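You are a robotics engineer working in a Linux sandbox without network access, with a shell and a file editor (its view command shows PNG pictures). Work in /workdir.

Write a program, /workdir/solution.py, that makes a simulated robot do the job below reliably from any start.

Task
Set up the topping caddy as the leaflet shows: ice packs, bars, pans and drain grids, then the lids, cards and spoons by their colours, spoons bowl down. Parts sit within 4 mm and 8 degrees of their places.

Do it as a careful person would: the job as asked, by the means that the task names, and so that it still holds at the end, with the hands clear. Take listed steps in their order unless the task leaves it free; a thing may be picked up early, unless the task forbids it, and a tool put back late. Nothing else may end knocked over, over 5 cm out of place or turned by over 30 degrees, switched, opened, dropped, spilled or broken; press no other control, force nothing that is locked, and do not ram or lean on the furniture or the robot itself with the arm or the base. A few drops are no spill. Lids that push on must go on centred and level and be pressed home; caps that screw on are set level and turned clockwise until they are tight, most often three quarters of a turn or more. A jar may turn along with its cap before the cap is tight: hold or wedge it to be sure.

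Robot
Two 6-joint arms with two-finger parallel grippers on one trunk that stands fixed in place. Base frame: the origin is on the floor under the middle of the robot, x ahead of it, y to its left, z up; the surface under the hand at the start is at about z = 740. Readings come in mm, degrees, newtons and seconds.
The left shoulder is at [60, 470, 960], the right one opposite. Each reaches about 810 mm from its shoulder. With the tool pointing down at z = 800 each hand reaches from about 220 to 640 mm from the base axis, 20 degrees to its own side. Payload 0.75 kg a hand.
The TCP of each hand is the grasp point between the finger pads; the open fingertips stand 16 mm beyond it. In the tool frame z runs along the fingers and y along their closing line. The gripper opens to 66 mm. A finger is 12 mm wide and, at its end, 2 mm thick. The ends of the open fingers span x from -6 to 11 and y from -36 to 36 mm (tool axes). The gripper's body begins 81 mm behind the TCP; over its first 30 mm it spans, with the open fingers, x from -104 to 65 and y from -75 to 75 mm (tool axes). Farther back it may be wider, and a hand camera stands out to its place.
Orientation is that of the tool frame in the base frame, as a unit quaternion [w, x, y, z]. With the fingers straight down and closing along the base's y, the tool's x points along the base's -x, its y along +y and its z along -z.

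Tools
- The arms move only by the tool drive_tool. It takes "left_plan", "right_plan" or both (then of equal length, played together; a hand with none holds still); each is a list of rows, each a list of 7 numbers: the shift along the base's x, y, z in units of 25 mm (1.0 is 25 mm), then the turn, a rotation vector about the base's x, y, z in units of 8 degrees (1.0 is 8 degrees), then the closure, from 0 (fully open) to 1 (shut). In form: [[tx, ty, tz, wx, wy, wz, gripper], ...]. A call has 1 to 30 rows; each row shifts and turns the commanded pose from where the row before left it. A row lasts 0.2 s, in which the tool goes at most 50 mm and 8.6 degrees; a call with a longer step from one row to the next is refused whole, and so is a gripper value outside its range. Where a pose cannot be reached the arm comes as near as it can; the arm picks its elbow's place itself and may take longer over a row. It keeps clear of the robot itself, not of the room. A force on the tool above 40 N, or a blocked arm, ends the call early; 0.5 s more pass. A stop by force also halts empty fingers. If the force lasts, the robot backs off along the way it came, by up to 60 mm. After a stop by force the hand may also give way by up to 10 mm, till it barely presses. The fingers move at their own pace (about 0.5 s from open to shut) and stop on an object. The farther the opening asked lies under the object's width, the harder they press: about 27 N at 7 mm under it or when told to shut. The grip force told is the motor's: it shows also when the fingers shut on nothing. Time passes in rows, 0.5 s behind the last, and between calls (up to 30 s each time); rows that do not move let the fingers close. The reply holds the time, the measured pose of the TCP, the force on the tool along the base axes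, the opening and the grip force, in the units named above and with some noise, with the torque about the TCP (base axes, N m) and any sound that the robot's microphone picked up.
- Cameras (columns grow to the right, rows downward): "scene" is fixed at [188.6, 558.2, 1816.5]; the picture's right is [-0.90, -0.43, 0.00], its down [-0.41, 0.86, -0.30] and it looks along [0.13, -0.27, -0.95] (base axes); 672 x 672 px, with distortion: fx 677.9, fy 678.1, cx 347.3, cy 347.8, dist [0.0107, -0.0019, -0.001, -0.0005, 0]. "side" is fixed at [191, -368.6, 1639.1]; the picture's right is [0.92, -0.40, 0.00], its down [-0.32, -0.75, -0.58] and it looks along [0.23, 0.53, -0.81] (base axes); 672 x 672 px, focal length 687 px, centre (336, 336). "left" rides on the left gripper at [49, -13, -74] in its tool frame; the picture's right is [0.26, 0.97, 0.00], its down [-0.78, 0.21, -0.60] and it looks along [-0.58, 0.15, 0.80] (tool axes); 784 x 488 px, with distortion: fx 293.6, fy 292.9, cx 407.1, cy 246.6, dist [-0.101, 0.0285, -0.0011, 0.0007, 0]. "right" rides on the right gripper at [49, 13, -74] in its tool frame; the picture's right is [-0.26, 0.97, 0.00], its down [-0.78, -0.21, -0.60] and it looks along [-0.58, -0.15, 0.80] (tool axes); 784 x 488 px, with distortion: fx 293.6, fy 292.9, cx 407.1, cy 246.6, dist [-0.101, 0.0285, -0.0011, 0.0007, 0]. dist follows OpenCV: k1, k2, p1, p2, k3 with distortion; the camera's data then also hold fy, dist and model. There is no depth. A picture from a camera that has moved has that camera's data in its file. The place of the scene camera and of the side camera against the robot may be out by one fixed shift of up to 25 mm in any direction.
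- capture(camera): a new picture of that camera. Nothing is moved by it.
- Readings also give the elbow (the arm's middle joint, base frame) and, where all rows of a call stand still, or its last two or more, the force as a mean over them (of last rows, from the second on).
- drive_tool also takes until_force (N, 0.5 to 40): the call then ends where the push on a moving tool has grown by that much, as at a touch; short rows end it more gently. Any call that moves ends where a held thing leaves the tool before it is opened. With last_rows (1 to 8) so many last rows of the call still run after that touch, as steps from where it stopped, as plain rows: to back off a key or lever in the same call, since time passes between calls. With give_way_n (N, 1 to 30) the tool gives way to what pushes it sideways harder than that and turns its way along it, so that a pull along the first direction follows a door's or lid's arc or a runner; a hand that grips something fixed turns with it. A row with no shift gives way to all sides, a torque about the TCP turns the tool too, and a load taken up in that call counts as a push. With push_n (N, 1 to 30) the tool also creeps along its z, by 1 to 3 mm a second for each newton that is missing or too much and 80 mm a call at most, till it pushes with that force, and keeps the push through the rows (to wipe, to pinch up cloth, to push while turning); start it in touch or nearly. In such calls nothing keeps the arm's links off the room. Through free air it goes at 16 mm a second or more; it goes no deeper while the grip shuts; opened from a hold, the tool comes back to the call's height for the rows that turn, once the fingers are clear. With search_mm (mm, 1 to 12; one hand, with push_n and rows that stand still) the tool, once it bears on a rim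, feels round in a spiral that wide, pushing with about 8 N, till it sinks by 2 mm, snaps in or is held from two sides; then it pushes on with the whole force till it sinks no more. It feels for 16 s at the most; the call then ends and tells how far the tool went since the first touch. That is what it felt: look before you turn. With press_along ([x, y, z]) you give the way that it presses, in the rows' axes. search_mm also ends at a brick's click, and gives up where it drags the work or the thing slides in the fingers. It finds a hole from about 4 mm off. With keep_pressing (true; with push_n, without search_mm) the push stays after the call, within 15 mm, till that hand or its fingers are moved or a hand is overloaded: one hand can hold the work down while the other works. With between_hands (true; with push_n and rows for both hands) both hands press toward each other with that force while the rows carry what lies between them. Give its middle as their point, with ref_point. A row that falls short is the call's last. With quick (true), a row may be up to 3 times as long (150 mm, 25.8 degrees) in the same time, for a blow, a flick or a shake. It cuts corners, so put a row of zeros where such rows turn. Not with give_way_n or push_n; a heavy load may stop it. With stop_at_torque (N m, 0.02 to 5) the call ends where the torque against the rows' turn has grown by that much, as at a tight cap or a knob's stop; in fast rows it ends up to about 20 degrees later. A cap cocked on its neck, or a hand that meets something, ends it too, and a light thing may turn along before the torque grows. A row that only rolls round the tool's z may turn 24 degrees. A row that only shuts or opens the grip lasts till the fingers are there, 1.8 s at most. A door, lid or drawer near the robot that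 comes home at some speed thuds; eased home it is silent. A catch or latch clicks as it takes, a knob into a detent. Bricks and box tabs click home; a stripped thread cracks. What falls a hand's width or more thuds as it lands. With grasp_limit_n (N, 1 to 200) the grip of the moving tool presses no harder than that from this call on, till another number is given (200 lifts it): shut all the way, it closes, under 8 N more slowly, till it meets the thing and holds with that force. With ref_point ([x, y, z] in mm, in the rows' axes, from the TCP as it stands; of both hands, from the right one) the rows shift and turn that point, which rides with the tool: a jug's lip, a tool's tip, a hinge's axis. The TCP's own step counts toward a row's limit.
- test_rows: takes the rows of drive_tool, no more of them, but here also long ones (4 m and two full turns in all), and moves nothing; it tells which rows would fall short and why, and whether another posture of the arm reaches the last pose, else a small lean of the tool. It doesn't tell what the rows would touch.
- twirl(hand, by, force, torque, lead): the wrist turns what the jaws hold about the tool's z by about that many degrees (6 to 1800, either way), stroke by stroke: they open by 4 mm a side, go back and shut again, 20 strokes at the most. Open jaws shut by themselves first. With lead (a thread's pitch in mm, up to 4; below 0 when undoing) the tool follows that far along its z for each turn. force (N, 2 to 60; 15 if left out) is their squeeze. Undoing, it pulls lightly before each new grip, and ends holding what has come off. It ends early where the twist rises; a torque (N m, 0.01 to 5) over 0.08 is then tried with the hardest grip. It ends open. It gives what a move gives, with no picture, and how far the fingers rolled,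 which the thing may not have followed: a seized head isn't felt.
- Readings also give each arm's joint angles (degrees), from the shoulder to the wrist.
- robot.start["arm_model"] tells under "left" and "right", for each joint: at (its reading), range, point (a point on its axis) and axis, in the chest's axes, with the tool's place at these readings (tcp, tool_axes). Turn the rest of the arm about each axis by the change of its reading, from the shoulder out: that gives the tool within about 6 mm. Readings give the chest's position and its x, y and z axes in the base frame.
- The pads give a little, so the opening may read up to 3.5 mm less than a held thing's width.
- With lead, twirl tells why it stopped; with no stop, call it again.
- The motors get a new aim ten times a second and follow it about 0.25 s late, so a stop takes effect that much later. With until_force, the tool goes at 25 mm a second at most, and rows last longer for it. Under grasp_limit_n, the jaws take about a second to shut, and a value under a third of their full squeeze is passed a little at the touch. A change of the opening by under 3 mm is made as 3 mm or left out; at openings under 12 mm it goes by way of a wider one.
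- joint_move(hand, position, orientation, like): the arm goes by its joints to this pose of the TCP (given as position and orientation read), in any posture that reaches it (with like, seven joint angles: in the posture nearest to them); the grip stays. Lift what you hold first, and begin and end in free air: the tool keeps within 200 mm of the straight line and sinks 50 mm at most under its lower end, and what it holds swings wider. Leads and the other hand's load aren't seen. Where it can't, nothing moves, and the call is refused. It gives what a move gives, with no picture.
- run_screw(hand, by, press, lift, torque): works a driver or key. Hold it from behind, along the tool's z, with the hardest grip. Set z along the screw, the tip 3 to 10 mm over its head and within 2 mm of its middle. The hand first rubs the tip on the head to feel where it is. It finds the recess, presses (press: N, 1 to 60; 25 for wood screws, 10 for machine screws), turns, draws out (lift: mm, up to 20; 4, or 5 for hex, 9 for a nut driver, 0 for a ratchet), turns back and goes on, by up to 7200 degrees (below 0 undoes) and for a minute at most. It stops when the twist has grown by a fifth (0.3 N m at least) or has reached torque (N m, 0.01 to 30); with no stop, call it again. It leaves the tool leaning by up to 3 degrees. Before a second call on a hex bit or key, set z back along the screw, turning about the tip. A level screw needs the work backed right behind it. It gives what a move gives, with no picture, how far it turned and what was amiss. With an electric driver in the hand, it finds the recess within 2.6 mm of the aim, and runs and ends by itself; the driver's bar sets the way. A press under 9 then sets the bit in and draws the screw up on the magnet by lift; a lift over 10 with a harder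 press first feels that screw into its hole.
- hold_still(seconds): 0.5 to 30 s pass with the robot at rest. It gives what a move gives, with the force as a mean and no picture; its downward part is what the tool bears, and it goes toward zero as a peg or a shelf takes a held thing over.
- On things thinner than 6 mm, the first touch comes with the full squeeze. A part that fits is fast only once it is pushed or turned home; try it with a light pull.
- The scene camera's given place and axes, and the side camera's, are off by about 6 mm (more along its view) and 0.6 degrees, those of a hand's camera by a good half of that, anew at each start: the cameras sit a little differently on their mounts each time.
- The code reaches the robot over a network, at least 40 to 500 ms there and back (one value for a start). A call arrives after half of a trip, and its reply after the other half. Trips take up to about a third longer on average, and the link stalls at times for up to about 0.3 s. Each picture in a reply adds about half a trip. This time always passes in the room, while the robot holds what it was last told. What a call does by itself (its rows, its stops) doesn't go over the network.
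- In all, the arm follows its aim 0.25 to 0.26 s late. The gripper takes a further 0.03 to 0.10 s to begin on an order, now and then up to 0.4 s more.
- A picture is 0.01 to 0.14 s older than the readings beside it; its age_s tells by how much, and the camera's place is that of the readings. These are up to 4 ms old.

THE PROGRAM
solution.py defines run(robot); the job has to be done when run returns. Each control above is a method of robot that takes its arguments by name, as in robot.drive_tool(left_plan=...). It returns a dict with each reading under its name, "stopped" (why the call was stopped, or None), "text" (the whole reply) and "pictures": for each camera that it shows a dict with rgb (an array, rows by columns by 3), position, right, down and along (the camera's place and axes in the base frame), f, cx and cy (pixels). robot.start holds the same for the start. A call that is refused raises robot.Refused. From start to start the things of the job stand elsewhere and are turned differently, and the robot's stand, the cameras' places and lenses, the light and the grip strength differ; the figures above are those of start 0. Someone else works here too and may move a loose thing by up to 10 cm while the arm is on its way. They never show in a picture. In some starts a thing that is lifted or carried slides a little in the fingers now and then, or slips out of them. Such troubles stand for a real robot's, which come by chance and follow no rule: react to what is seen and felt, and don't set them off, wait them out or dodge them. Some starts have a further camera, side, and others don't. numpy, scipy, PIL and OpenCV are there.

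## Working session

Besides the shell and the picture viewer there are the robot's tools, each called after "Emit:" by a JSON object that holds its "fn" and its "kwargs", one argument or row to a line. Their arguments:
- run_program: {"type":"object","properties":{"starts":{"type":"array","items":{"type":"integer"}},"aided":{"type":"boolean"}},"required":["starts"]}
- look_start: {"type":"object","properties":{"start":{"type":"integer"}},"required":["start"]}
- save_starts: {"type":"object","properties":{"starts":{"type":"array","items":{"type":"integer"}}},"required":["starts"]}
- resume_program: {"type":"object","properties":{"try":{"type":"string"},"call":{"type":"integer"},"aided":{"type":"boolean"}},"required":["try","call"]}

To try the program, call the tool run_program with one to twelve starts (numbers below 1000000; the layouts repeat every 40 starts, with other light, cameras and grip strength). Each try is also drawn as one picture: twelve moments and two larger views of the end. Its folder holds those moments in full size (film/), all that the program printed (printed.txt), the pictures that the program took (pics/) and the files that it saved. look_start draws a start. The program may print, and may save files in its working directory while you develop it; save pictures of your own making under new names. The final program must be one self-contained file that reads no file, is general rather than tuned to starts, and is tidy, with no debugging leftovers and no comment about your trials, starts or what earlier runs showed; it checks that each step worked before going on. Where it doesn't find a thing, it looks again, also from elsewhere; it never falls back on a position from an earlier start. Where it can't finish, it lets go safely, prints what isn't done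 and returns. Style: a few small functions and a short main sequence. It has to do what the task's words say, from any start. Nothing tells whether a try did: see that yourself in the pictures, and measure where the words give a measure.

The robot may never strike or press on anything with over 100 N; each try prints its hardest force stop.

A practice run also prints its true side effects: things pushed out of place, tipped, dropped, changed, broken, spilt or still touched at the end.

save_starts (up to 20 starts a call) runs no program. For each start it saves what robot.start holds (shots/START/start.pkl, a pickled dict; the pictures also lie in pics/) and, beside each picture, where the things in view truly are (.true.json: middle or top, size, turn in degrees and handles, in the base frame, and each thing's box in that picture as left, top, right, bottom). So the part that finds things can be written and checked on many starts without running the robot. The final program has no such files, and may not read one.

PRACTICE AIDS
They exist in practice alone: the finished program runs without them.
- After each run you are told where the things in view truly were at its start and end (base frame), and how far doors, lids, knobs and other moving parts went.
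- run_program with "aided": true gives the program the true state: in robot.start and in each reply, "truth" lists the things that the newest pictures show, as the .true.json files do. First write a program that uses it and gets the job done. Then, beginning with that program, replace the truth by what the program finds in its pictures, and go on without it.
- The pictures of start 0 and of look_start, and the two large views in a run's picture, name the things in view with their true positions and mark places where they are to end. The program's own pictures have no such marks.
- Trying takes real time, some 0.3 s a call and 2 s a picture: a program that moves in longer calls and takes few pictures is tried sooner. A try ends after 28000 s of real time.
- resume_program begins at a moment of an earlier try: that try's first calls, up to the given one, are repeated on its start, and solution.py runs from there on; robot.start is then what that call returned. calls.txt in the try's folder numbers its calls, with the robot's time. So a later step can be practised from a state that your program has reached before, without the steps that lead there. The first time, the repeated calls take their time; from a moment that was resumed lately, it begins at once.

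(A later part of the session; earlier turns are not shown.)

```bash
cd /workdir; cat src/a_geometry.py src/b_shapes.py
```

```text
"""Sets up the topping caddy: ice packs, bars, pans, drain grids, lids, cards and spoons.

Lengths are in mm and angles in degrees. A pose is a 4 x 4 matrix, in the base frame unless
its name says otherwise. Everything is found by fitting its shape to hand-camera pictures.
"""
import functools
import itertools
from dataclasses import dataclass, field, replace

import cv2
import numpy as np

TABLE = 740.0
TRAY_FLOOR = TABLE + 4
UP = np.array([0.0, 0.0, 1.0])


# ---------------------------------------------------------------- poses

def rotation(vector):
    return cv2.Rodrigues(np.radians(np.asarray(vector, float)))[0]


def pose(at=(0, 0, 0), turn=(0, 0, 0)):
    """The pose at a point, turned by a rotation vector or a rotation matrix."""
    matrix = np.eye(4)
    matrix[:3, :3] = turn if np.ndim(turn) == 2 else rotation(turn)
    matrix[:3, 3] = at
    return matrix


def turned(x=0.0, y=0.0, z=0.0):
    return pose(turn=(x, y, z))


def raised(place, height):
    return pose((0, 0, height)) @ place


def invert(place):
    return pose(-place[:3, :3].T @ place[:3, 3], place[:3, :3].T)


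def carry(place, points):
    return np.asarray(points, float) @ place[:3, :3].T + place[:3, 3]


def from_twist(vector):
    return pose(vector[:3], vector[3:])


def to_twist(place):
    return np.r_[place[:3, 3], np.degrees(cv2.Rodrigues(place[:3, :3].copy())[0].ravel())]


def offset(origin, place):
    """Shift and turn of a pose, in the axes of another."""
    return to_twist(invert(origin) @ place)


def yaw_of(place):
    return np.degrees(np.arctan2(place[1, 0], place[0, 0]))


def tilt_of(place):
    return np.degrees(np.arccos(np.clip(place[2, 2], -1, 1)))


def squared_up(axes):
    u, _, v = np.linalg.svd(np.array(axes, float).T)
    return u @ v


def unit(vectors):
    return vectors / (np.linalg.norm(vectors, axis=-1, keepdims=True) + 1e-12)


# ---------------------------------------------------------------- shapes

def box(x, y, z):
    """A box from three spans; a single number spans that far to both sides of zero."""
    return np.array([(-s, s) if np.isscalar(s) else sorted(s) for s in (x, y, z)], float).T


def corners(block):
    return np.array(list(itertools.product(*block.T)))


def line(start, end, step=3.0):
    """Samples of a straight edge: rows of point and direction."""
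    start, end = np.array(start, float), np.array(end, float)
    count = max(1, round(np.linalg.norm(end - start) / step))
    points = start + (np.arange(count)[:, None] + 0.5) / count * (end - start)
    return np.hstack([points, np.tile(unit(end - start), (count, 1))])


def rounded(x, y, z, radius, facets=5):
    """The corner points of a level rectangle with round corners."""
    points = []
    for quarter, (sx, sy) in enumerate([(1, 1), (-1, 1), (-1, -1), (1, -1)]):
        for angle in np.radians(90 * quarter + np.linspace(0, 90, facets)):
            points.append((sx * (x - radius) + radius * np.cos(angle),
                           sy * (y - radius) + radius * np.sin(angle), z))
    return np.array(points)


def ring(x, y, z, radius=0.0, step=3.0):
    points = rounded(x, y, z, radius, 4 if radius else 1)
    return np.vstack([line(a, b, step) for a, b in zip(points, np.roll(points, -1, 0))])


def walls(outer, inner, z, at=(0, 0)):
    """The four boxes between two rectangles, each given by its half sizes."""
    sides = [box((s * inner[0], s * outer[0]), outer[1], z) for s in (-1, 1)]
    sides += [box(outer[0], (s * inner[1], s * outer[1]), z) for s in (-1, 1)]
    return [side + (*at, 0) for side in sides]


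def creases(blocks, step):
    """Samples of the edges that the union of some boxes really has."""
    blocks, samples = np.array(blocks), []
    for block in blocks:
        for a, b in itertools.combinations(corners(block), 2):
            if np.count_nonzero(a - b) != 1 or np.linalg.norm(a - b) < 5:
                continue
            edge = line(a, b, step)
            u, v = 0.2 * np.eye(3)[a == b]
            around = edge[:, None, None, :3] + np.array([u + v, u - v, v - u, -u - v])[:, None]
            filled = ((around > blocks[:, 0]) & (around < blocks[:, 1])).all(3).any(2).sum(1)
            samples.append(edge[filled % 2 == 1])
    return np.vstack(samples)


@dataclass(eq=False)
class Shape:
    """A kind of thing as it lies flat: z up, y along it, the origin under its middle."""
    name: str
    blocks: list                # boxes that fill it roughly
    edges: np.ndarray = None    # grey things are known by their edges,
    hulls: list = None          # coloured things by the outline of their convex pieces
    marks: np.ndarray = None    # the level edges, or the points in and around it, to search for
    turns: tuple = (0, 180)     # the turns about z that leave it the same

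    def __post_init__(self):
        self.blocks = np.array(self.blocks)
        self.bounds = np.array([self.blocks[:, 0].min(0), self.blocks[:, 1].max(0)])


def in_and_around(inside, around):
    return np.vstack([np.c_[inside, np.full(len(inside), 1 / len(inside))],
                      np.c_[around, np.full(len(around), -1 / len(around))]])


LANES = {"yellow": -76.0, "green": 0.0, "red": 76.0}    # along the caddy, as on the leaflet


def caddy_shape():
    blocks = [box(122, (-108, 94), (0, 12)), *walls((122, 67.7), (108.2, 53.6), (0, 58))]
    for side in (-1, 1):
        blocks += [box((side * 108.2, side * 122), 67.7, (58, 70)),
                   box(122, (side * 63.6, side * 67.7), (58, 70))]
        blocks += [box(x, (side * 53.6, side * 67.7), (58, 70))
                   for x in ((-122, -44.8), (-31.2, 31.2), (44.8, 122))]
        blocks += [box(1.9, 43.5, (12, 15)) + (side * x, 0, 0) for x in (20.8, 79.6)]
    for x in LANES.values():
        blocks += walls((17.5, 10.5), (13.5, 6.5), (10, 70), (x, 74.1))
        blocks += walls((29, 7.5), (26.2, 2.5), (10, 26), (x, -96.1))
    edges = creases(blocks, 7)
    return Shape("caddy", blocks, edges, marks=edges[edges[:, 2] > 69.9], turns=(0,))


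def tray_shape():
    blocks = [box(140, 165, (0, 4)), *walls((140, 165), (134, 159), (0, 12))]
    return Shape("tray", blocks, ring(140, 165, 10, 15, 8), marks=ring(140, 165, 10, 15, 16))


def rails_shape():
    """The strips in a tray that the spoons and bars lie on."""
    blocks = [box((20, 130), (y - 2.5, y + 2.5), (4, 10)) for y in (37.5, 107.5)]
    blocks += [box((62, 128), (y - 2.5, y + 2.5), (4, 10)) for y in (-45.5, -125.5)]
    return Shape("rails", blocks, creases(blocks, 4))


def smooth_box(block, radius, corner):
    """The corner points of a box with rounded edges."""
    (x, y, z), middle = (block[1] - block[0]) / 2, block.mean(0)
    levels = [(radius * (1 - np.cos(a)), z - radius * (1 - np.sin(a))) for a in np.radians([0, 30, 60, 90])]
    return middle + np.vstack([rounded(x - inset, y - inset, side * height, corner - inset)
                               for inset, height in levels for side in (-1, 1)])


def ice_shape():
    blocks = [box(25, 47.5, (0, 20))]
    marks = in_and_around(ring(21, 43, 14, 0, 12)[:, :3], ring(33, 55, 14, 0, 14)[:, :3])
    return Shape("ice pack", blocks, hulls=[smooth_box(blocks[0], 4, 5.5)], marks=marks)


def bar_shape():
    blocks = [box(6, 62.5, (0, 12))]
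    ends = creases(blocks, 0.8)
    edges = [ends[abs(ends[:, 4]) < 0.5], *(line((x, -60, z), (x, 60, z), 4) for x in (-6, 6) for z in (0, 12))]
    return Shape("bar", blocks, np.vstack(edges), marks=ring(6, 62.5, 12, 0, 4))


def pan_shape():
    blocks = [box(29.5, 51, (0, 3)), *walls((29.5, 51), (27, 48.5), (0, 39)),
              *walls((35, 57.5), (27, 48.5), (36, 39)), *walls((35, 57.5), (32.3, 54.8), (36, 50))]
    edges = [ring(35, 57.5, 50, 9), ring(32.3, 54.8, 50, 6.5), ring(27, 48.5, 39, 7),
             ring(35, 57.5, 36, 9)]
    return Shape("pan", blocks, np.vstack(edges), marks=np.vstack(edges[:3])[::3])


def grid_shape():
    blocks = [box(24.5, 46, (0, 9)), box(12, 2.5, (9, 29))]
    slots = np.vstack([line((-20, y + side, 9), (20, y + side, 9), 5)
                       for y in 8.6 * np.arange(-4.5, 5) for side in (-1.25, 1.25)])
    plate, tab = ring(24.5, 46, 9), creases(blocks[1:], 3)
    return Shape("drain grid", blocks, np.vstack([plate, slots, tab[tab[:, 2] > 10]]),
                 marks=np.vstack([plate[::2], slots[::3]]))


def lid_shape():
    blocks = [box(31, 53.5, (0, 8)), box(35, 57.5, (8, 11)), box(6, 20, (11, 29))]
    hulls = [np.vstack([rounded(35, 57.5, z, 7.5) for z in (8, 11)]),
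             np.vstack([rounded(31, 53.5, z, 6) for z in (0, 8)]), corners(blocks[2])]
    marks = in_and_around(ring(30, 52, 10, 0, 14)[:, :3], ring(41, 63, 10, 0, 16)[:, :3])
    return Shape("lid", blocks, hulls=hulls, marks=marks)


def card_shape():
    blocks = [box(25, 1.5, (0, 40))]
    inside = [(x, 0, z) for x in np.linspace(-22, 22, 7) for z in (19, 37)]
    around = [(x, 0, z) for x in (-31, 31) for z in (19, 37)] + [(x, 0, 52) for x in (-16, 0, 16)]
    around += [(x, 0, -14) for x in (-16, 0, 16)]
    return Shape("card", blocks, hulls=[corners(blocks[0])], marks=in_and_around(inside, around))


def spoon_shape():
    """The bowl lies at -y with its hollow up."""
    blocks = [box(6, (-30, 62.5), (2.5, 7.5)), box(12, (-62.5, -28), (0.5, 8.5))]
    bowl = [(11.9 * size * np.cos(a), 17.4 * size * np.sin(a) - 45.1, z)
            for a in np.radians(np.arange(0, 360, 15)) for size, z in ((1, 8.3), (0.95, 4.5), (0.55, 0.5))]
    inside = [(0, y, 6) for y in range(-20, 60, 9)] + [(x, -46, 8) for x in (-8, -8, 8, 8)]
    around = [(x, y, 6) for x in (-12, 12) for y in range(-15, 60, 14)] + [(0, 69, 6), (0, -69, 6)]
    return Shape("spoon", blocks, hulls=[smooth_box(blocks[0], 1.5, 1.6), np.array(bowl)],
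                 marks=in_and_around(inside, around), turns=(0,))


CADDY, TRAY, RAILS = caddy_shape(), tray_shape(), rails_shape()
ICE, BAR, PAN, GRID = ice_shape(), bar_shape(), pan_shape(), grid_shape()
LID, CARD, SPOON = lid_shape(), card_shape(), spoon_shape()
HOLDER = Shape("card holder", [box(20, (side * 2, side * 7.5), (0, 14)) for side in (-1, 1)])


@dataclass(eq=False)
class Thing:
    shape: Shape
    colour: str = None
    place: np.ndarray = None    # None while it is held or lost
    near: np.ndarray = None     # the point where it was last known to be
    setbacks: int = 0           # how often a step with it has gone wrong

    def __str__(self):
        return f"{self.colour or ''} {self.shape.name}".strip()


# One finger in tool axes, with y counted from its pad.
TIP = 16.0
FINGER_EDGES = [((7.5, 0, 16), (-2.3, 0, 16)), ((-2.3, 0, 16), (-25.8, 6.4, -52)),
                ((7.25, 2.2, 16), (19.2, 26.6, -42)), ((7.5, 0, 16), (18.7, 6.2, -42)),
                ((1.85, 1.6, -4), (-18.2, 7.2, -56)), ((1.85, 1.6, -4), (9.8, 6.25, -45))]
FINGER_PIECES = [
    np.array([(7.5, 0, 16), (-2.3, 0, 16), (7.3, 2.2, 16), (-2.3, 2.2, 16), (18.7, 6.2, -42),
              (19.2, 26.6, -42), (-25.8, 6.4, -52), (-25.8, 30, -52)]),
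    np.array([(14 + 13.2 * np.cos(a), y, 13.2 * np.sin(a) - 53)
              for a in np.radians(np.arange(0, 360, 30)) for y in (7, 29)]),
    np.array([(x, y, z) for x, z in ((-28, -52), (18, -52), (22, -81), (-28, -81)) for y in (6.5, 30)])]


def both_fingers(points, gap):
    return [(np.asarray(points) + (0, gap / 2, 0)) * (1, side, 1) for side in (-1, 1)]


def fingers_shape(gap):
    edges = [line(*ends, 2) for edge in FINGER_EDGES for ends in both_fingers(edge, gap)]
    return Shape("fingers", [box(1, 1, (-100, -99))], np.vstack(edges))
```

```bash
cd /workdir; cat src/c_vision.py
```

```text
# ---------------------------------------------------------------- pictures

CHANNELS = {"red": [0], "green": [1], "blue": [2], "yellow": [0, 1]}
RANDOM = np.random.default_rng(0)
BLOOM = 0.3    # by how many mm a thing may look larger or smaller than it is


def camera_pose(data):
    return pose(data["position"], squared_up([data["right"], data["down"], data["along"]]))


def tint(rgb, colour):
    """How strongly each pixel has a colour, whatever its brightness."""
    high = rgb[..., CHANNELS[colour]].min(-1)
    low = np.delete(rgb, CHANNELS[colour], -1).max(-1)
    return (high - low) / (high + low + 20) - (0.1 if colour == "yellow" else 0)


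def slopes(image):
    return [cv2.Sobel(image, -1, *order, scale=1 / 8) for order in ((1, 0), (0, 1))]


def edge_tensor(rgb):
    """Products xx, xy and yy of the brightness slopes, relative to the local brightness."""
    light = cv2.GaussianBlur(rgb, (0, 0), 4) + 30
    x, y = (slope / light for slope in slopes(cv2.GaussianBlur(rgb, (0, 0), 0.8)))
    return np.dstack([(x * x).mean(2), (x * y).mean(2), (y * y).mean(2)])


def sample(image, pixels, how=cv2.INTER_LINEAR):
    return cv2.remap(image, pixels.astype(np.float32), None, how, borderMode=cv2.BORDER_REPLICATE)


class View:
    """A picture, the pose of its camera and the pixels that the fingers leave clear."""

    def __init__(self, data, place, fingers=()):
        self.data, self.place = data, place
        self.rgb = data["rgb"][..., :3].astype(np.float32)
        self.clear = np.zeros(self.rgb.shape[:2], np.uint8)
        self.clear[3:-3, 3:-3] = 1
        self.layers = {}
        if len(fingers):
            self.clear &= ~self.covered(fingers)

    def seen_from(self, place):
        """The same picture, with its camera's pose given in another frame."""
        view = object.__new__(View)
        view.__dict__.update(self.__dict__, place=place)
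        return view

    def covered(self, pieces):
        """The pixels behind convex pieces that are given in the camera's axes."""
        mask = np.zeros_like(self.clear)
        for piece in pieces:
            pairs = np.array(list(itertools.combinations(piece, 2)))
            share = np.linspace(0, 1, 12)[:, None, None]
            points = (pairs[:, 0] * share + pairs[:, 1] * (1 - share)).reshape(-1, 3)
            points = points[points[:, 2] > 3]
            hull = cv2.convexHull((points[:, :2] / points[:, 2:]).astype(np.float32))[:, 0]
            rim = np.vstack([np.linspace(a, b, 20) for a, b in zip(hull, np.roll(hull, -1, 0))])
            cv2.fillPoly(mask, [self.project(np.c_[rim, np.ones(len(rim))]).astype(np.int32)], 1)
        return cv2.dilate(mask, np.ones((9, 9), np.uint8))

    def project(self, points):
        """Pixels of points that are given in the camera's axes."""
        depth = np.maximum(points[..., 2], 1e-3)
        x, y = points[..., 0] / depth, points[..., 1] / depth
        k1, k2, p1, p2, k3 = self.data.get("dist", np.zeros(5))
        r = np.minimum(x * x + y * y, 3.5)
        scale = 1 + r * (k1 + r * (k2 + r * k3))
        u = x * scale + 2 * p1 * x * y + p2 * (r + 2 * x * x)
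        v = y * scale + 2 * p2 * x * y + p1 * (r + 2 * y * y)
        u, v = self.data["f"] * u, self.data.get("fy", self.data["f"]) * v
        return np.clip(np.stack([u + self.data["cx"], v + self.data["cy"]], -1), -9000, 9000)

    def pixels(self, points):
        return self.project(carry(invert(self.place), points))

    def shows(self, pixels):
        height, width = self.clear.shape
        spot = np.clip(np.rint(pixels), 0, (width - 1, height - 1)).astype(int)
        return self.clear[spot[..., 1], spot[..., 0]] > 0

    def layer(self, colour):
        """The slopes of a colour, or without one the edge tensor, and their noise level."""
        if colour not in self.layers:
            if colour:
                layer = np.dstack(slopes(cv2.GaussianBlur(tint(self.rgb, colour), (0, 0), 0.9)))
                self.layers[colour] = layer, 0.015
            else:
                layer = edge_tensor(self.rgb)
                noise = np.sqrt(np.median((layer[..., 0] + layer[..., 2])[self.clear > 0]))
                self.layers[colour] = layer, 1.6 * noise + 0.002
        return self.layers[colour]

    def edges_near(self, pixels, normals, reach, colour):
        """Where edges cross the normals through some pixels: their distances and weights."""
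        layer, noise = self.layer(colour)
        steps = np.arange(-reach - 1, reach + 1.1, 1.0 if reach > 8 else 0.5)
        x, y = normals[:, :1], normals[:, 1:]
        track = pixels[:, None] + steps[:, None] * normals[:, None]
        aside = 1.5 * np.hstack([-y, x])[:, None]
        values = sum(sample(layer, track + k * aside, cv2.INTER_CUBIC) for k in (-1, 0, 1)) / 3
        if colour:
            across = -(values[..., 0] * x + values[..., 1] * y)
            whole = np.hypot(values[..., 0], values[..., 1])
        else:
            across = values[..., 0] * x * x + 2 * values[..., 1] * x * y + values[..., 2] * y * y
            across, whole = np.sqrt(abs(across)), np.sqrt(abs(values[..., 0] + values[..., 2]))
        before, here, after = across[:, :-2], across[:, 1:-1], across[:, 2:]
        peak = (here > before) & (here >= after) & (here > noise) & (here > 0.9 * whole[:, 1:-1])
        weight = peak * self.shows(track[:, 1:-1]) * here / (abs(here) + 2 * noise)
        nudge = 0.5 * (before - after) / np.minimum(before - 2 * here + after, -1e-9)
        where = steps[1:-1] + np.clip(nudge, -0.5, 0.5) * (steps[1] - steps[0])
        best = np.argsort(-weight, 1)[:, :2 + int(reach // 5)]
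        return np.take_along_axis(where, best, 1), np.take_along_axis(weight, best, 1)


# ---------------------------------------------------------------- fitting a shape to pictures

def hidden(points, eye, blocks, margin):
    """Whether boxes, grown by a margin, stand between points and the eye."""
    rays = (eye - points)[:, None] + 1e-9
    a = (blocks[:, 0] - margin - points[:, None]) / rays
    b = (blocks[:, 1] + margin - points[:, None]) / rays
    enter, leave = np.minimum(a, b).max(2), np.maximum(a, b).min(2)
    return ((enter < leave) & (leave > 1e-3) & (enter < 1)).any(1)


def outline(hulls, in_camera):
    """Samples of the outline of convex pieces, running clockwise in the picture."""
    def flat(points):
        points = carry(in_camera, points)
        return points[:, :2] / np.maximum(points[:, 2:], 1)

    rims = [hull[cv2.convexHull(flat(hull).astype(np.float32), returnPoints=False)[:, 0]]
            for hull in hulls]
    samples = []
    for rim in rims:
        ends = np.roll(rim, -1, 0)
        run = np.r_[0, np.cumsum(np.linalg.norm(flat(ends) - flat(rim), axis=1))]
        spots = np.linspace(0, run[-1], int(np.clip(run[-1] * 80, 40, 160)), endpoint=False)
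        side = np.searchsorted(run, spots, "right") - 1
        share = (spots - run[side]) / (run[side + 1] - run[side])
        edge = np.hstack([rim[side] + share[:, None] * (ends - rim)[side], unit(ends - rim)[side]])
        for other in (flat(other) for other in rims if other is not rim):
            along, to = np.roll(other, -1, 0) - other, flat(edge[:, :3])[:, None] - other
            edge = edge[(along[:, 0] * to[..., 1] < along[:, 1] * to[..., 0]).any(1)]
        samples.append(edge)
    return np.vstack(samples)


def visible_edges(shape, place, view, others):
    """The points of a shape's edges that a view should show, with their pixels and normals."""
    eye = view.place[:3, 3]
    if shape.hulls:
        edges = outline(shape.hulls, invert(view.place) @ place)
    else:
        edges = shape.edges
        edges = edges[~hidden(edges[:, :3], carry(invert(place), eye), shape.blocks, -0.4)]
    points = carry(place, edges[:, :3])
    pixels = view.pixels(points)
    along = view.pixels(carry(place, edges[:, :3] + 0.1 * edges[:, 3:])) - pixels
    keep = view.shows(pixels) & (carry(invert(view.place), points)[:, 2] > 20)
    keep &= np.linalg.norm(along, axis=1) > (0 if shape.hulls else 0.03)
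    for other in others:
        back = invert(other.place)
        local, local_eye = carry(back, points), carry(back, eye)
        near = np.flatnonzero(keep & hidden(local, local_eye, other.shape.bounds[None], 1))
        keep[near] = ~hidden(local[near], local_eye, other.shape.blocks, 0.5)
    along = unit(along[keep])
    return points[keep], pixels[keep], np.c_[along[:, 1], -along[:, 0]]


def edge_gains(view, points, pixels, normals, frame, body):
    """How far edge points move along their normals as a body shifts, turns in a frame, or swells."""
    pull = np.stack([((view.pixels(points + 0.05 * axis) - pixels) * normals).sum(1) / 0.05 for axis in np.eye(3)], 1)
    bounds, local = body.shape.bounds, carry(invert(body.place), points)
    swell = (pull @ body.place[:3, :3]) * (2 * local - bounds.sum(0)) / (bounds[1] - bounds[0])
    pull = pull @ frame[:3, :3]
    return np.c_[pull, np.radians(np.cross(carry(invert(frame), points), pull)), swell.sum(1)]


@dataclass
class Fit:
    place: np.ndarray
    support: float = 0.0            # the share of the expected edges that the pictures show
    count: int = 0                  # how many edge points were expected
    certainty: np.ndarray = None    # the pose's information matrix, from the pictures alone


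def snap(twists, gains, where, weight, spread, blurs):
    """Draws each of many pose guesses onto the edges near it; gives the best and its certainty."""
    pairs = (gains[:, :, None] * gains[:, None]).reshape(len(gains), -1)
    for blur in blurs:
        miss = where - (twists @ gains.T)[..., None]
        near = weight / (1 + (miss / blur) ** 2) ** 2
        total = near.sum(2) + 1e-9
        trust = total / (total + 0.3) / (2 * max(blur, 1) ** 2)
        goal = (near * where).sum(2) / total
        certainty = (trust @ pairs).reshape(-1, len(spread), len(spread))
        twists = np.linalg.solve(certainty + np.diag(spread ** -2), ((trust * goal) @ gains)[..., None])[..., 0]
    best = np.argmax(near.max(2).sum(1) - 0.01 * len(gains) * ((twists / spread) ** 2).sum(1))
    return twists[best], certainty[best]


def fit(thing, views, guess, spread, others=(), frame=None):
    """Fits a thing to views. Its guessed pose may be off by spread, along and about a frame."""
    frame = guess if frame is None else frame
    spread, twist = np.r_[spread, BLOOM], np.zeros(7)
    result = Fit(guess)
    for share, tries in ((1.0, 120), (0.35, 40), (0.05, 1), (0.0, 1)):
        seen = [(view, *visible_edges(thing.shape, result.place, view, others)) for view in views]
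        seen = [entry for entry in seen if len(entry[1])]
        if sum(len(entry[1]) for entry in seen) < 12:
            return Fit(guess)
        gains = np.vstack([edge_gains(*entry, frame, Thing(thing.shape, place=result.place)) for entry in seen])
        blur = share * np.percentile(np.linalg.norm(gains * spread, axis=1), 80)
        reach = np.clip(np.ceil(2.5 * blur), 4, 45)
        where, weight = map(np.vstack, zip(*(view.edges_near(pixels, normals, reach, thing.colour)
                                             for view, _, pixels, normals in seen)))
        where += (gains[:, :6] @ twist[:6])[:, None]
        some = slice(None, None, 1 + len(gains) // 300 if tries > 1 else 1)
        twists = twist + share * spread * RANDOM.normal(size=(tries, 7)) * (np.arange(tries) > 0)[:, None]
        blurs = np.geomspace(np.clip(blur / 2, 1.2, 6), 1, 7)
        twist, certainty = snap(twists, gains[some], where[some], weight[some], spread, blurs)
        found = ((abs(where - (gains @ twist)[:, None]) < 1.3) & (weight > 0)).any(1)
        place = frame @ from_twist(twist[:6]) @ invert(frame) @ guess
        result = Fit(place, found.mean(), len(found), certainty[:6, :6])
    return result


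# ---------------------------------------------------------------- searching the table

CELL = 2


def level_grid(area, height, step):
    (x0, x1), (y0, y1) = area
    x, y = np.meshgrid(np.arange(x0, x1, step), np.arange(y0, y1, step))
    return np.dstack([x, y, np.full(x.shape, height)])


def top_view(views, area, height, colour):
    """What the views show on a level plane: a colour's share, or edges as doubled directions."""
    total = count = 0
    for view in views:
        points = level_grid(area, height, CELL if colour else CELL / 2)
        pixels = view.pixels(points)
        rays = view.place[:3, 3] - points
        weight = view.shows(pixels) * (rays[..., 2] / np.linalg.norm(rays, axis=2)) ** 4
        if colour:
            value = np.clip(tint(sample(view.rgb, pixels), colour) / 0.1 - 0.8, 0, 1)[..., None]
        else:
            xx, xy, yy = cv2.split(cv2.blur(edge_tensor(sample(view.rgb, pixels)), (3, 3)))
            value = np.dstack([xx - yy, 2 * xy]) / (xx + yy + (2.5 * view.layer(None)[1]) ** 2)[..., None]
        total, count = total + value * weight[..., None], count + weight
    result = (total / (count[..., None] + 0.02)).astype(np.float32)
    return result if colour else result[::2, ::2]


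def search(thing, views, area, ground, most):
    """The likeliest poses of a thing that lies flat in an area of the table."""
    marks, margin = thing.shape.marks, int(np.linalg.norm(thing.shape.marks[:, :2], axis=1).max() / CELL) + 2
    wide = np.array(area) + np.array([-margin, margin]) * CELL
    levels = {z: top_view(views, wide, ground + z, thing.colour) for z in np.unique(marks[:, 2])}
    rows, columns = np.array(next(iter(levels.values())).shape[:2]) - 2 * margin
    best, best_yaw = np.full((rows, columns), -1, np.float32), np.zeros((rows, columns))
    for yaw in np.arange(0, 360 / len(thing.shape.turns), min(6, 110 / margin)):
        spots = margin + np.rint(carry(turned(z=yaw), marks[:, :3])[:, :2] / CELL).astype(int)
        score, layers = np.zeros((rows, columns), np.float32), {}
        for (column, row), mark in zip(spots, marks):
            key = mark[2], round(mark[3], 3) if thing.colour else round(np.degrees(np.arctan2(mark[4], mark[3])) % 180)
            if key not in layers:
                if thing.colour:
                    layers[key] = levels[key[0]][..., 0] * key[1]
                else:
                    double = np.radians(2 * (key[1] + yaw))
                    layer = levels[key[0]] @ -np.float32([np.cos(double), np.sin(double)])
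                    layers[key] = cv2.dilate(layer, np.ones((2, 2), np.uint8)) / len(marks)
            score += layers[key][row:row + rows, column:column + columns]
        best_yaw[score > best], best = yaw, np.maximum(best, score)
    peaks = np.argwhere((best == cv2.dilate(best, np.ones((9, 9), np.uint8))) & (best > 0.1))
    peaks = sorted(map(tuple, peaks), key=lambda peak: -best[peak])[:most]
    return [(best[row, column], pose((area[0][0] + CELL * column, area[1][0] + CELL * row, ground),
                                     (0, 0, best_yaw[row, column]))) for row, column in peaks]
```

```bash
cd /workdir; cat src/e_table.py src/f_plan.py
```

```text
# ---------------------------------------------------------------- what stands on the table

MAP_CORNER, MAP_SIZE = np.array([0, -800]), (1700, 1000)
STAND_FRONT, STAND_TOP = 195, 835    # the robot's own stand
PAD = pose((2.6, 0, 11))    # the middle of the pads, in tool axes


def outline_points(vertices, step):
    """Points along all the lines between some vertices."""
    lines = [line(a, b, step)[:, :3] for a, b in itertools.combinations(vertices, 2)]
    return np.vstack([vertices, *lines])


FINGER_POINTS = np.vstack([outline_points(FINGER_PIECES[0], 12), *FINGER_PIECES[1:]])
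BODY_POINTS = np.array([(x, y, -81) for x in np.linspace(-104, 65, 9) for y in np.linspace(-75, 75, 9)
                        if abs(x) < 45 or abs(y) < 40]
                       + [(x, y, z) for x in (35, 65) for y in (-30, 0, 30) for z in (-66, -111)]
                       + [(-104, y, -150) for y in (-40, 0, 40)]
                       + [(x, y, -HAND) for x in (-30, 30) for y in (-30, 30)])


def hand_points(gap, load=None):
    """Points on a gripper and on what it holds, in tool axes."""
    points = [*both_fingers(FINGER_POINTS, gap), BODY_POINTS]
    if load:
        points.append(carry(load.place, outline_points(corners(load.shape.bounds), 15)))
    return np.vstack(points)


def heights_at(relief, points):
    cells = np.clip(np.rint(points[..., :2] - MAP_CORNER), 0, (MAP_SIZE[1] - 1, MAP_SIZE[0] - 1)).astype(int)
    return relief[cells[..., 1], cells[..., 0]]


def clearance(relief, tools, points):
    """How far above the relief points stay that ride on a tool, or on each of many."""
    points = points @ np.swapaxes(tools[..., :3, :3], -1, -2) + tools[..., None, :3, 3]
    return (points[..., 2] - heights_at(relief, points)).min(-1)


def levelled(place, height):
    return pose((*place[:2, 3], height), (0, 0, yaw_of(place)))


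def overlap(a, b):
    """The share of the smaller thing's footprint that lies on the other's."""
    def footprint(thing):
        return cv2.convexHull(carry(thing.place, corners(thing.shape.bounds))[:, :2].astype(np.float32))
    a, b = footprint(a), footprint(b)
    return cv2.intersectConvexConvex(a, b)[0] / min(cv2.contourArea(a), cv2.contourArea(b))


class Table:
    """The things whose places are known."""

    def __init__(self):
        self.caddy = Thing(CADDY)
        self.things = [self.caddy]

    def placed(self, but=None):
        return [thing for thing in self.things if thing.place is not None and thing is not but]

    def of_kind(self, shape, colour=None):
        return [thing for thing in self.things if thing.shape is shape and thing.colour == colour]

    def in_caddy(self, thing):
        middle = carry(invert(self.caddy.place) @ thing.place, thing.shape.bounds.mean(0))
        return thing.shape is not TRAY and (abs(middle - CADDY.bounds.mean(0))[:2] < (122, 101)).all()

    def move_caddy(self, place):
        """Takes a new pose for the caddy and all that is in it."""
        change = place @ invert(self.caddy.place)
        for thing in [thing for thing in self.placed() if self.in_caddy(thing)]:
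            thing.place = change @ thing.place

    def extent(self):
        """The part of the table that the trays and the caddy span: rows x and y."""
        points = np.vstack([carry(thing.place, corners(thing.shape.bounds))
                            for thing in self.placed() if thing.shape in (TRAY, CADDY)])
        return np.array([points.min(0), points.max(0)]).T[:2]

    def relief(self, margin=0, but=None):
        """The height of the highest thing within a margin of each square mm."""
        relief = np.full(MAP_SIZE, TABLE, np.float32)
        blocks = [carry(thing.place, corners(block)) for thing in self.placed(but) for block in thing.shape.blocks]
        for block in sorted(blocks, key=lambda block: block[:, 2].max()):
            hull = cv2.convexHull(np.rint(16 * (block[:, :2] - MAP_CORNER)).astype(np.int32))
            cv2.fillConvexPoly(relief, hull, float(block[:, 2].max()), shift=4)
        if self.of_kind(TRAY):    # the leaflet leans back behind the trays
            beyond = MAP_CORNER[0] + np.arange(MAP_SIZE[1]) - self.extent()[0, 1] - 25
            np.maximum(relief, TABLE + 2.5 * beyond.astype(np.float32), out=relief)
        else:
            np.maximum(relief, TABLE + 90, out=relief)
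        relief[:, :STAND_FRONT - MAP_CORNER[0]] = STAND_TOP
        return cv2.dilate(relief, np.ones((2 * margin + 1,) * 2, np.uint8)) if margin else relief


def route(table, arm, goal):
    """Joints that lead up, across and down to a posture, clear of all that is known."""
    relief, points = np.maximum(table.relief(15), TABLE + 40), hand_points(max(arm.gap, arm.opening), arm.load)
    start, end = arm.tool(), arm.tool(goal)
    for level in min(start[2, 3], end[2, 3]) + np.arange(0, 300, 15):
        up, down = (arm.line_to(raised(tool, max(level - tool[2, 3], 0)), tool) for tool in (start, end))
        across = np.linspace(up[-1], down[-1], 3 + int(abs(up[-1] - down[-1]).max() / 3))
        if min(clearance(relief, arm.tool(joints), points) for joints in across) > 20:
            break
    return np.vstack([up, across, down[::-1], goal])


def travel(table, arm, goal, **options):
    arm.follow(route(table, arm, goal), **options)


def park(table, arm):
    goal = arm.joints_for(arm.over(np.sign(arm.shoulder[1]) * 10, 280, 240))
    if abs(goal - arm.joints).max() > 8:
        travel(table, arm, goal)


ATTITUDES = np.array([turned(roll, -lean) @ turned(z=spin) @ DOWN for lean in range(-30, 61, 10)
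                      for roll in range(-45, 46, 15) for spin in range(-180, 180, 20)])


def viewpoints(table, arm, target, distance, like):
    """Postures that look at a point, each from another side, and their costs.

    The cheapest come first: those at about a distance, with the tool turned like a given pose.
    """
    sight = arm.mount[:3, :3] @ unit(np.array([0, -0.35, 1]))
    extra = np.repeat([0, 30, 60, 100, 150, 220], len(ATTITUDES))
    tools = np.tile(turned(z=arm.bearing(target)) @ ATTITUDES, (6, 1, 1))
    aimed = arm.mount[:3, 3] + (distance + extra)[:, None] * sight
    tools[:, :3, 3] = target - np.einsum("nij,nj->ni", tools[:, :3, :3], aimed)
    joints = arm.joints_for(tools)
    turn = np.degrees(np.arccos(np.clip((tools[:, :3, :3] * like[:3, :3]).sum((1, 2)) / 2 - 0.5, -1, 1)))
    costs = strain(joints) + extra / 40 + turn / 40
    order = np.argsort(costs)[:min(np.isfinite(costs).sum(), 1500)]
    order = order[clearance(table.relief(15), tools[order], hand_points(FULL_GAP, arm.load)[::2]) > 22]
    if not len(order):
        raise Trouble(f"the {arm.side} hand cannot look at {target.round()}")
    sides = np.rint((tools[order, :3, :3] @ sight)[:, :2] / 0.25)
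    order = order[np.sort(np.unique(sides, axis=0, return_index=True)[1])]
    return joints[order], costs[order]


def look_from(table, arm, joints):
    travel(table, arm, joints, first=None if arm.load else FULL_GAP)
    return arm.look()


def look_toward(table, arm, target, distance, lean, roll, spin):
    """Takes a picture of a point, with the tool turned about as asked."""
    like = turned(z=arm.bearing(target)) @ turned(roll, -lean) @ turned(z=spin) @ DOWN
    return look_from(table, arm, viewpoints(table, arm, target, distance, like)[0][0])


# ---------------------------------------------------------------- grasps and places

@dataclass(eq=False)
class Grasp:
    held: np.ndarray            # the tool in the thing's axes once the jaws have squared it up
    width: float
    cost: float = 0.0
    tools: np.ndarray = None    # the tool, more or less askew, as the fingers shut
    skews: np.ndarray = None    # what each of these costs

    @property
    def opening(self):
        return min(self.width + 11, FULL_GAP)


def grasps(pinches, width, shifts=(0,), most_lean=40, rolls=(0,), twists=(0,)):
    """Ways to pinch a thing. A pinch has z along the fingers and y along their closing line.

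    Shifts go toward the camera's side, so that it sees the thing's end; the first is the best.
    """
    skews = list(itertools.product(rolls, twists))
    turns = np.array([turned(z=twist) @ turned(x=roll) for roll, twist in skews])
    found, costs = [], (np.array(skews) ** 2).sum(1) / 50
    for pinch, flip, shift, lean in itertools.product(pinches, (0, 180), shifts, range(-most_lean, most_lean + 1, 5)):
        middle, tip = pinch @ turned(z=flip) @ pose((shift, 0, 0)), turned(y=lean) @ invert(PAD)
        cost = (lean / 25) ** 2 + abs(shift - shifts[0]) / 15
        found.append(Grasp(middle @ tip, width, cost, middle @ turns @ tip, costs))
    return found


def across_x(*point):
    return pose(point, (0, 0, 90)) @ DOWN


def across_y(*point):
    return pose(point) @ DOWN


SOME = (0, -6, 6, -12, 12)
GRASPS = {
    ICE: grasps([across_x(0, 0, 12)], 50, (6, -12, 22, -30, 34), 45, SOME, (0, -10, 10, -20, 20)),
    BAR: grasps([across_x(0, 0, 8.5)], 12, (18, 5, 30, 42, 54), 40),
    PAN: grasps([across_y(0, side * 56.15, 47.3) for side in (-1, 1)], 2.7, (0,), 30, SOME),
    GRID: grasps([across_y(0, 0, 19)], 5, (0,), 35, SOME, (0, -10, 10)),
    LID: grasps([across_x(0, 0, 21)], 12, (11, 0, -11), 50, SOME),
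    CARD: grasps([across_y(0, 0, 30)], 3, (0, -15, 15), 55, (*SOME, -18, 18)),
    SPOON: grasps([across_x(0, -5, 6.5)], 12, (0,), 35)}
SPOON_END = pose((0, 50, 5), (90, 0, 0))
END_GRASPS = grasps([SPOON_END], 5, most_lean=65) + grasps([SPOON_END @ turned(z=90)], 12, most_lean=65)


@dataclass(eq=False)
class Goal:
    """Where a thing is let go of. It gets there down a way of some depth."""
    place: np.ndarray
    depth: float = 5.0
    way: np.ndarray = field(default_factory=UP.copy)
    cost: float = 0.0


@dataclass(eq=False)
class Slot:
    """A place in the caddy, and the thing that has been chosen for it."""
    shape: Shape
    lane: float
    seat: np.ndarray
    depth: float
    colour: str = None
    pan: "Slot" = None      # the slot of the pan that it goes in or on
    thing: Thing = None

    def place(self, table):
        return table.caddy.place @ pose((self.lane, 0, 0)) @ self.seat

    def error(self, table):
        """How far the middle of the thing is from its place, and how it is turned."""
        middle, place = pose(self.shape.bounds.mean(0)), self.place(table)
        return min((offset(place @ middle, self.thing.place @ turned(z=turn) @ middle) for turn in self.shape.turns),
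                   key=lambda error: abs(error[5]))

    def goals(self, table):
        """The ways in. A card keeps its words to the front, and may go in leaning."""
        place = self.place(table)
        if self.pan and self.pan.thing:
            place = place @ from_twist(self.pan.error(table) * (1, 1, 0, 0, 0, 1) * (1 if self.shape is LID else 0.6))
        if self.shape is not CARD:
            return [Goal(place @ turned(z=turn), self.depth) for turn in self.shape.turns]
        leaning = [(place @ pose((0, 0, 8 + high / 2), (lean, 0, 0)) @ pose((0, 0, high / 2 - 8)), high, lean)
                   for lean, high in ((0, 0), (6, 0), (-6, 0), (12, 8), (-12, 8), (17, 10), (-17, 10))]
        return [Goal(goal, self.depth - high, goal[:3, 2], abs(lean) / 4) for goal, high, lean in leaning]


def all_slots():
    """The leaflet's steps, in their order."""
    upright = pose((0, 74.1, 74.5), (90, 0, 0)) @ pose((0, 0, -4.5))
    pans = [Slot(PAN, lane, pose((0, 0, 34)), 36) for lane in LANES.values()]
    return [[Slot(ICE, lane, pose((0, 0, 12)), 58, "blue") for lane in (-50, 50)],
            [Slot(BAR, lane, pose((0, 0, 58)), 12) for lane in (-38, 38)],
            pans,
            [Slot(GRID, pan.lane, pose((0, 0, 37)), 47, None, pan) for pan in pans],
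            [Slot(LID, pan.lane, pose((0, 0, 76)), 8, colour, pan) for colour, pan in zip(LANES, pans)],
            [Slot(CARD, lane, pose((0, -96.1, 12)), 14, colour) for colour, lane in LANES.items()],
            [Slot(SPOON, lane, upright, 58, colour) for colour, lane in LANES.items()]]


def resting_places(table, thing):
    """Poses where a thing would lie level and firm, clear of all that stands higher."""
    relief, half = table.relief(but=thing), thing.shape.bounds[1, :2]
    highest, firm = cv2.dilate(relief, np.ones((9, 9), np.uint8)), cv2.erode(relief, np.ones((4, 4), np.uint8))
    floor = level_grid(np.c_[-half, half + 1], 0, 3).reshape(-1, 3)
    angles = np.radians(np.arange(0, 360, 45))
    sides = (floor[:, :2] / half) @ [np.cos(angles), np.sin(angles)] > 0.45
    middles, area, places = level_grid(table.extent(), 0, 10).reshape(-1, 3), table.extent(), []
    for yaw in range(0, 180, 15):
        points = middles[:, None] + carry(turned(z=yaw), floor)
        top = heights_at(highest, points).max(1)
        rests = ((heights_at(firm, points) > top[:, None] - 1.2) @ sides).all(1) & (points[..., 0] > area[0, 0]).all(1)
        places += [pose((x, y, z), (0, 0, yaw + turn)) for (x, y, _), z in zip(middles[rests], top[rests])
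                   for turn in (0, 180) if z < TABLE + 90 and (x < area[0, 1] - 60)]
    return np.array(places).reshape(-1, 4, 4)


# ---------------------------------------------------------------- planning

@dataclass(eq=False)
class Offer:
    """An arm with a grasp, what it costs so far, and where it is to be used."""
    cost: float
    arm: Arm = None
    grasp: Grasp = None
    tool: np.ndarray = None     # the tool in the thing's axes as the fingers shut
    goal: Goal = None


def cheapest(offers):
    return min(offers, key=lambda offer: offer.cost, default=Offer(np.inf))


def possible(offers):
    return sorted((offer for offer in offers if np.isfinite(offer.cost)), key=lambda offer: offer.cost)


def tool_costs(relief, arm, tools, opening, lift):
    """What tool poses cost an arm that must also rise by lift and back away from them."""
    costs = strain(arm.joints_for(np.array([tools, raised(tools, lift), backed(tools, 55)]))).max(0)
    reached = np.isfinite(costs)
    room = clearance(relief, tools[reached], hand_points(opening))
    costs[reached] += np.where(room < 0.5, np.inf, 2 / (abs(room) + 0.5))
    return costs


def ways_to_take(table, arms, thing):
    relief, offers = table.relief(), []
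    for arm, grasp in itertools.product(arms, GRASPS[thing.shape]):
        costs = tool_costs(relief, arm, thing.place @ grasp.tools, grasp.opening, 20) + grasp.skews
        whim = RANDOM.uniform(0, thing.setbacks)
        offers.append(Offer(costs.min() + grasp.cost + whim, arm, grasp, grasp.tools[costs.argmin()]))
    return possible(offers)


def ways_to_seat(table, slot, offers):
    goals, thing, seated = slot.goals(table), slot.thing, []
    before, thing.place = thing.place, slot.place(table)
    relief, thing.place = table.relief(but=thing if thing.shape is CARD else None), before
    for offer in offers:
        tools = np.array([goal.place @ offer.grasp.held for goal in goals])
        costs = tool_costs(relief, offer.arm, tools, offer.grasp.opening, slot.depth + 10)
        costs += [goal.cost for goal in goals]
        seated.append(replace(offer, cost=offer.cost + costs.min(), goal=goals[costs.argmin()]))
    return possible(seated)


def relay(table, thing, givers, takers):
    """The best way to put a thing down where a hand that can seat it may take it."""
    places, relief = resting_places(table, thing), table.relief(but=thing)
    near = [np.min([np.linalg.norm(places[:, :2, 3] - offer.arm.shoulder[:2], axis=1) for offer in offers], 0)
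            for offers in (givers, takers)]
    places = places[np.maximum(*near) < 720]
    places = places[RANDOM.permutation(len(places))[:500]]
    if not len(places):
        return Offer(np.inf)
    give, take = (np.array([offer.cost + tool_costs(relief, offer.arm, places @ offer.grasp.held, offer.grasp.opening, 20)
                            for offer in offers]) for offers in (givers, takers))
    costs = give.min(0) + take.min(0) + 0.7 * (places[:, 2, 3] > TRAY_FLOOR + 2)
    best = costs.argmin()
    return replace(givers[give[:, best].argmin()], cost=costs[best], goal=Goal(places[best]))


def hands_apart(first, second):
    """How near two grippers come to each other on one thing."""
    a, b = (carry(grasp.held, hand_points(grasp.opening + 10))[::2] for grasp in (first, second))
    return np.sqrt(((a[:, None] - b) ** 2).sum(2).min())


@functools.cache
def meeting_places():
    turns = np.array([turned(z=yaw) @ turned(y=tilt) @ turned(z=spin) @ turned(x=90)
                      for yaw in range(0, 360, 20) for tilt in (10, 30, 50, 70, 90) for spin in range(0, 360, 20)])
    return np.vstack([pose((x, y, TABLE + z)) @ turns for x in (330, 400, 470) for y in (-90, 0) for z in (110, 150, 200)])


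def meeting(table, giver, taker):
    """Where one hand can hold out a thing for the other."""
    if giver.arm is taker.arm or hands_apart(giver.grasp, taker.grasp) < 25:
        return Offer(np.inf)
    relief, places = table.relief(15), meeting_places()
    costs = giver.cost + taker.cost + (places[:, 2, 3] - TABLE) / 100
    for offer in (giver, taker):
        reached = np.isfinite(costs)
        tools = places[reached] @ offer.grasp.held
        points = hand_points(30, Thing(SPOON, place=invert(offer.grasp.held)))[::3]
        costs[reached] += strain(offer.arm.joints_for(np.array([tools, backed(tools, 90)]))).max(0)
        reached = np.isfinite(costs)
        costs[reached] += np.where(clearance(relief, places[reached] @ offer.grasp.held, points) > 25, 0, np.inf)
    return replace(giver, cost=costs.min(), goal=Goal(places[costs.argmin()]))


def plan(table, arms, slot, givers):
    """How a thing goes on toward its slot: the way it goes, the offer, and who takes it over."""
    direct = cheapest(ways_to_seat(table, slot, givers) if slot.shape is not SPOON or slot.thing.place is None else [])
    if direct.cost < 6 or not givers or slot.shape is CARD:
        return "seat", direct, None
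    options = END_GRASPS if slot.shape is SPOON else GRASPS[slot.shape]
    takers = ways_to_seat(table, slot, [Offer(grasp.cost, arm, grasp, grasp.held) for arm in arms for grasp in options])
    if slot.shape is SPOON:
        pairs = itertools.product(givers[:4], [taker for taker in takers if taker.arm is not givers[0].arm][:4])
        offer, taker = min(((meeting(table, *pair), pair[1]) for pair in pairs),
                           key=lambda pair: pair[0].cost, default=(Offer(np.inf), None))
        return ("seat", direct, None) if direct.cost < offer.cost + 3 else ("hand over", offer, taker)
    offer = relay(table, slot.thing, givers, takers) if takers else Offer(np.inf)
    return ("seat", direct, None) if direct.cost < offer.cost + 3 else ("put down", offer, None)
```

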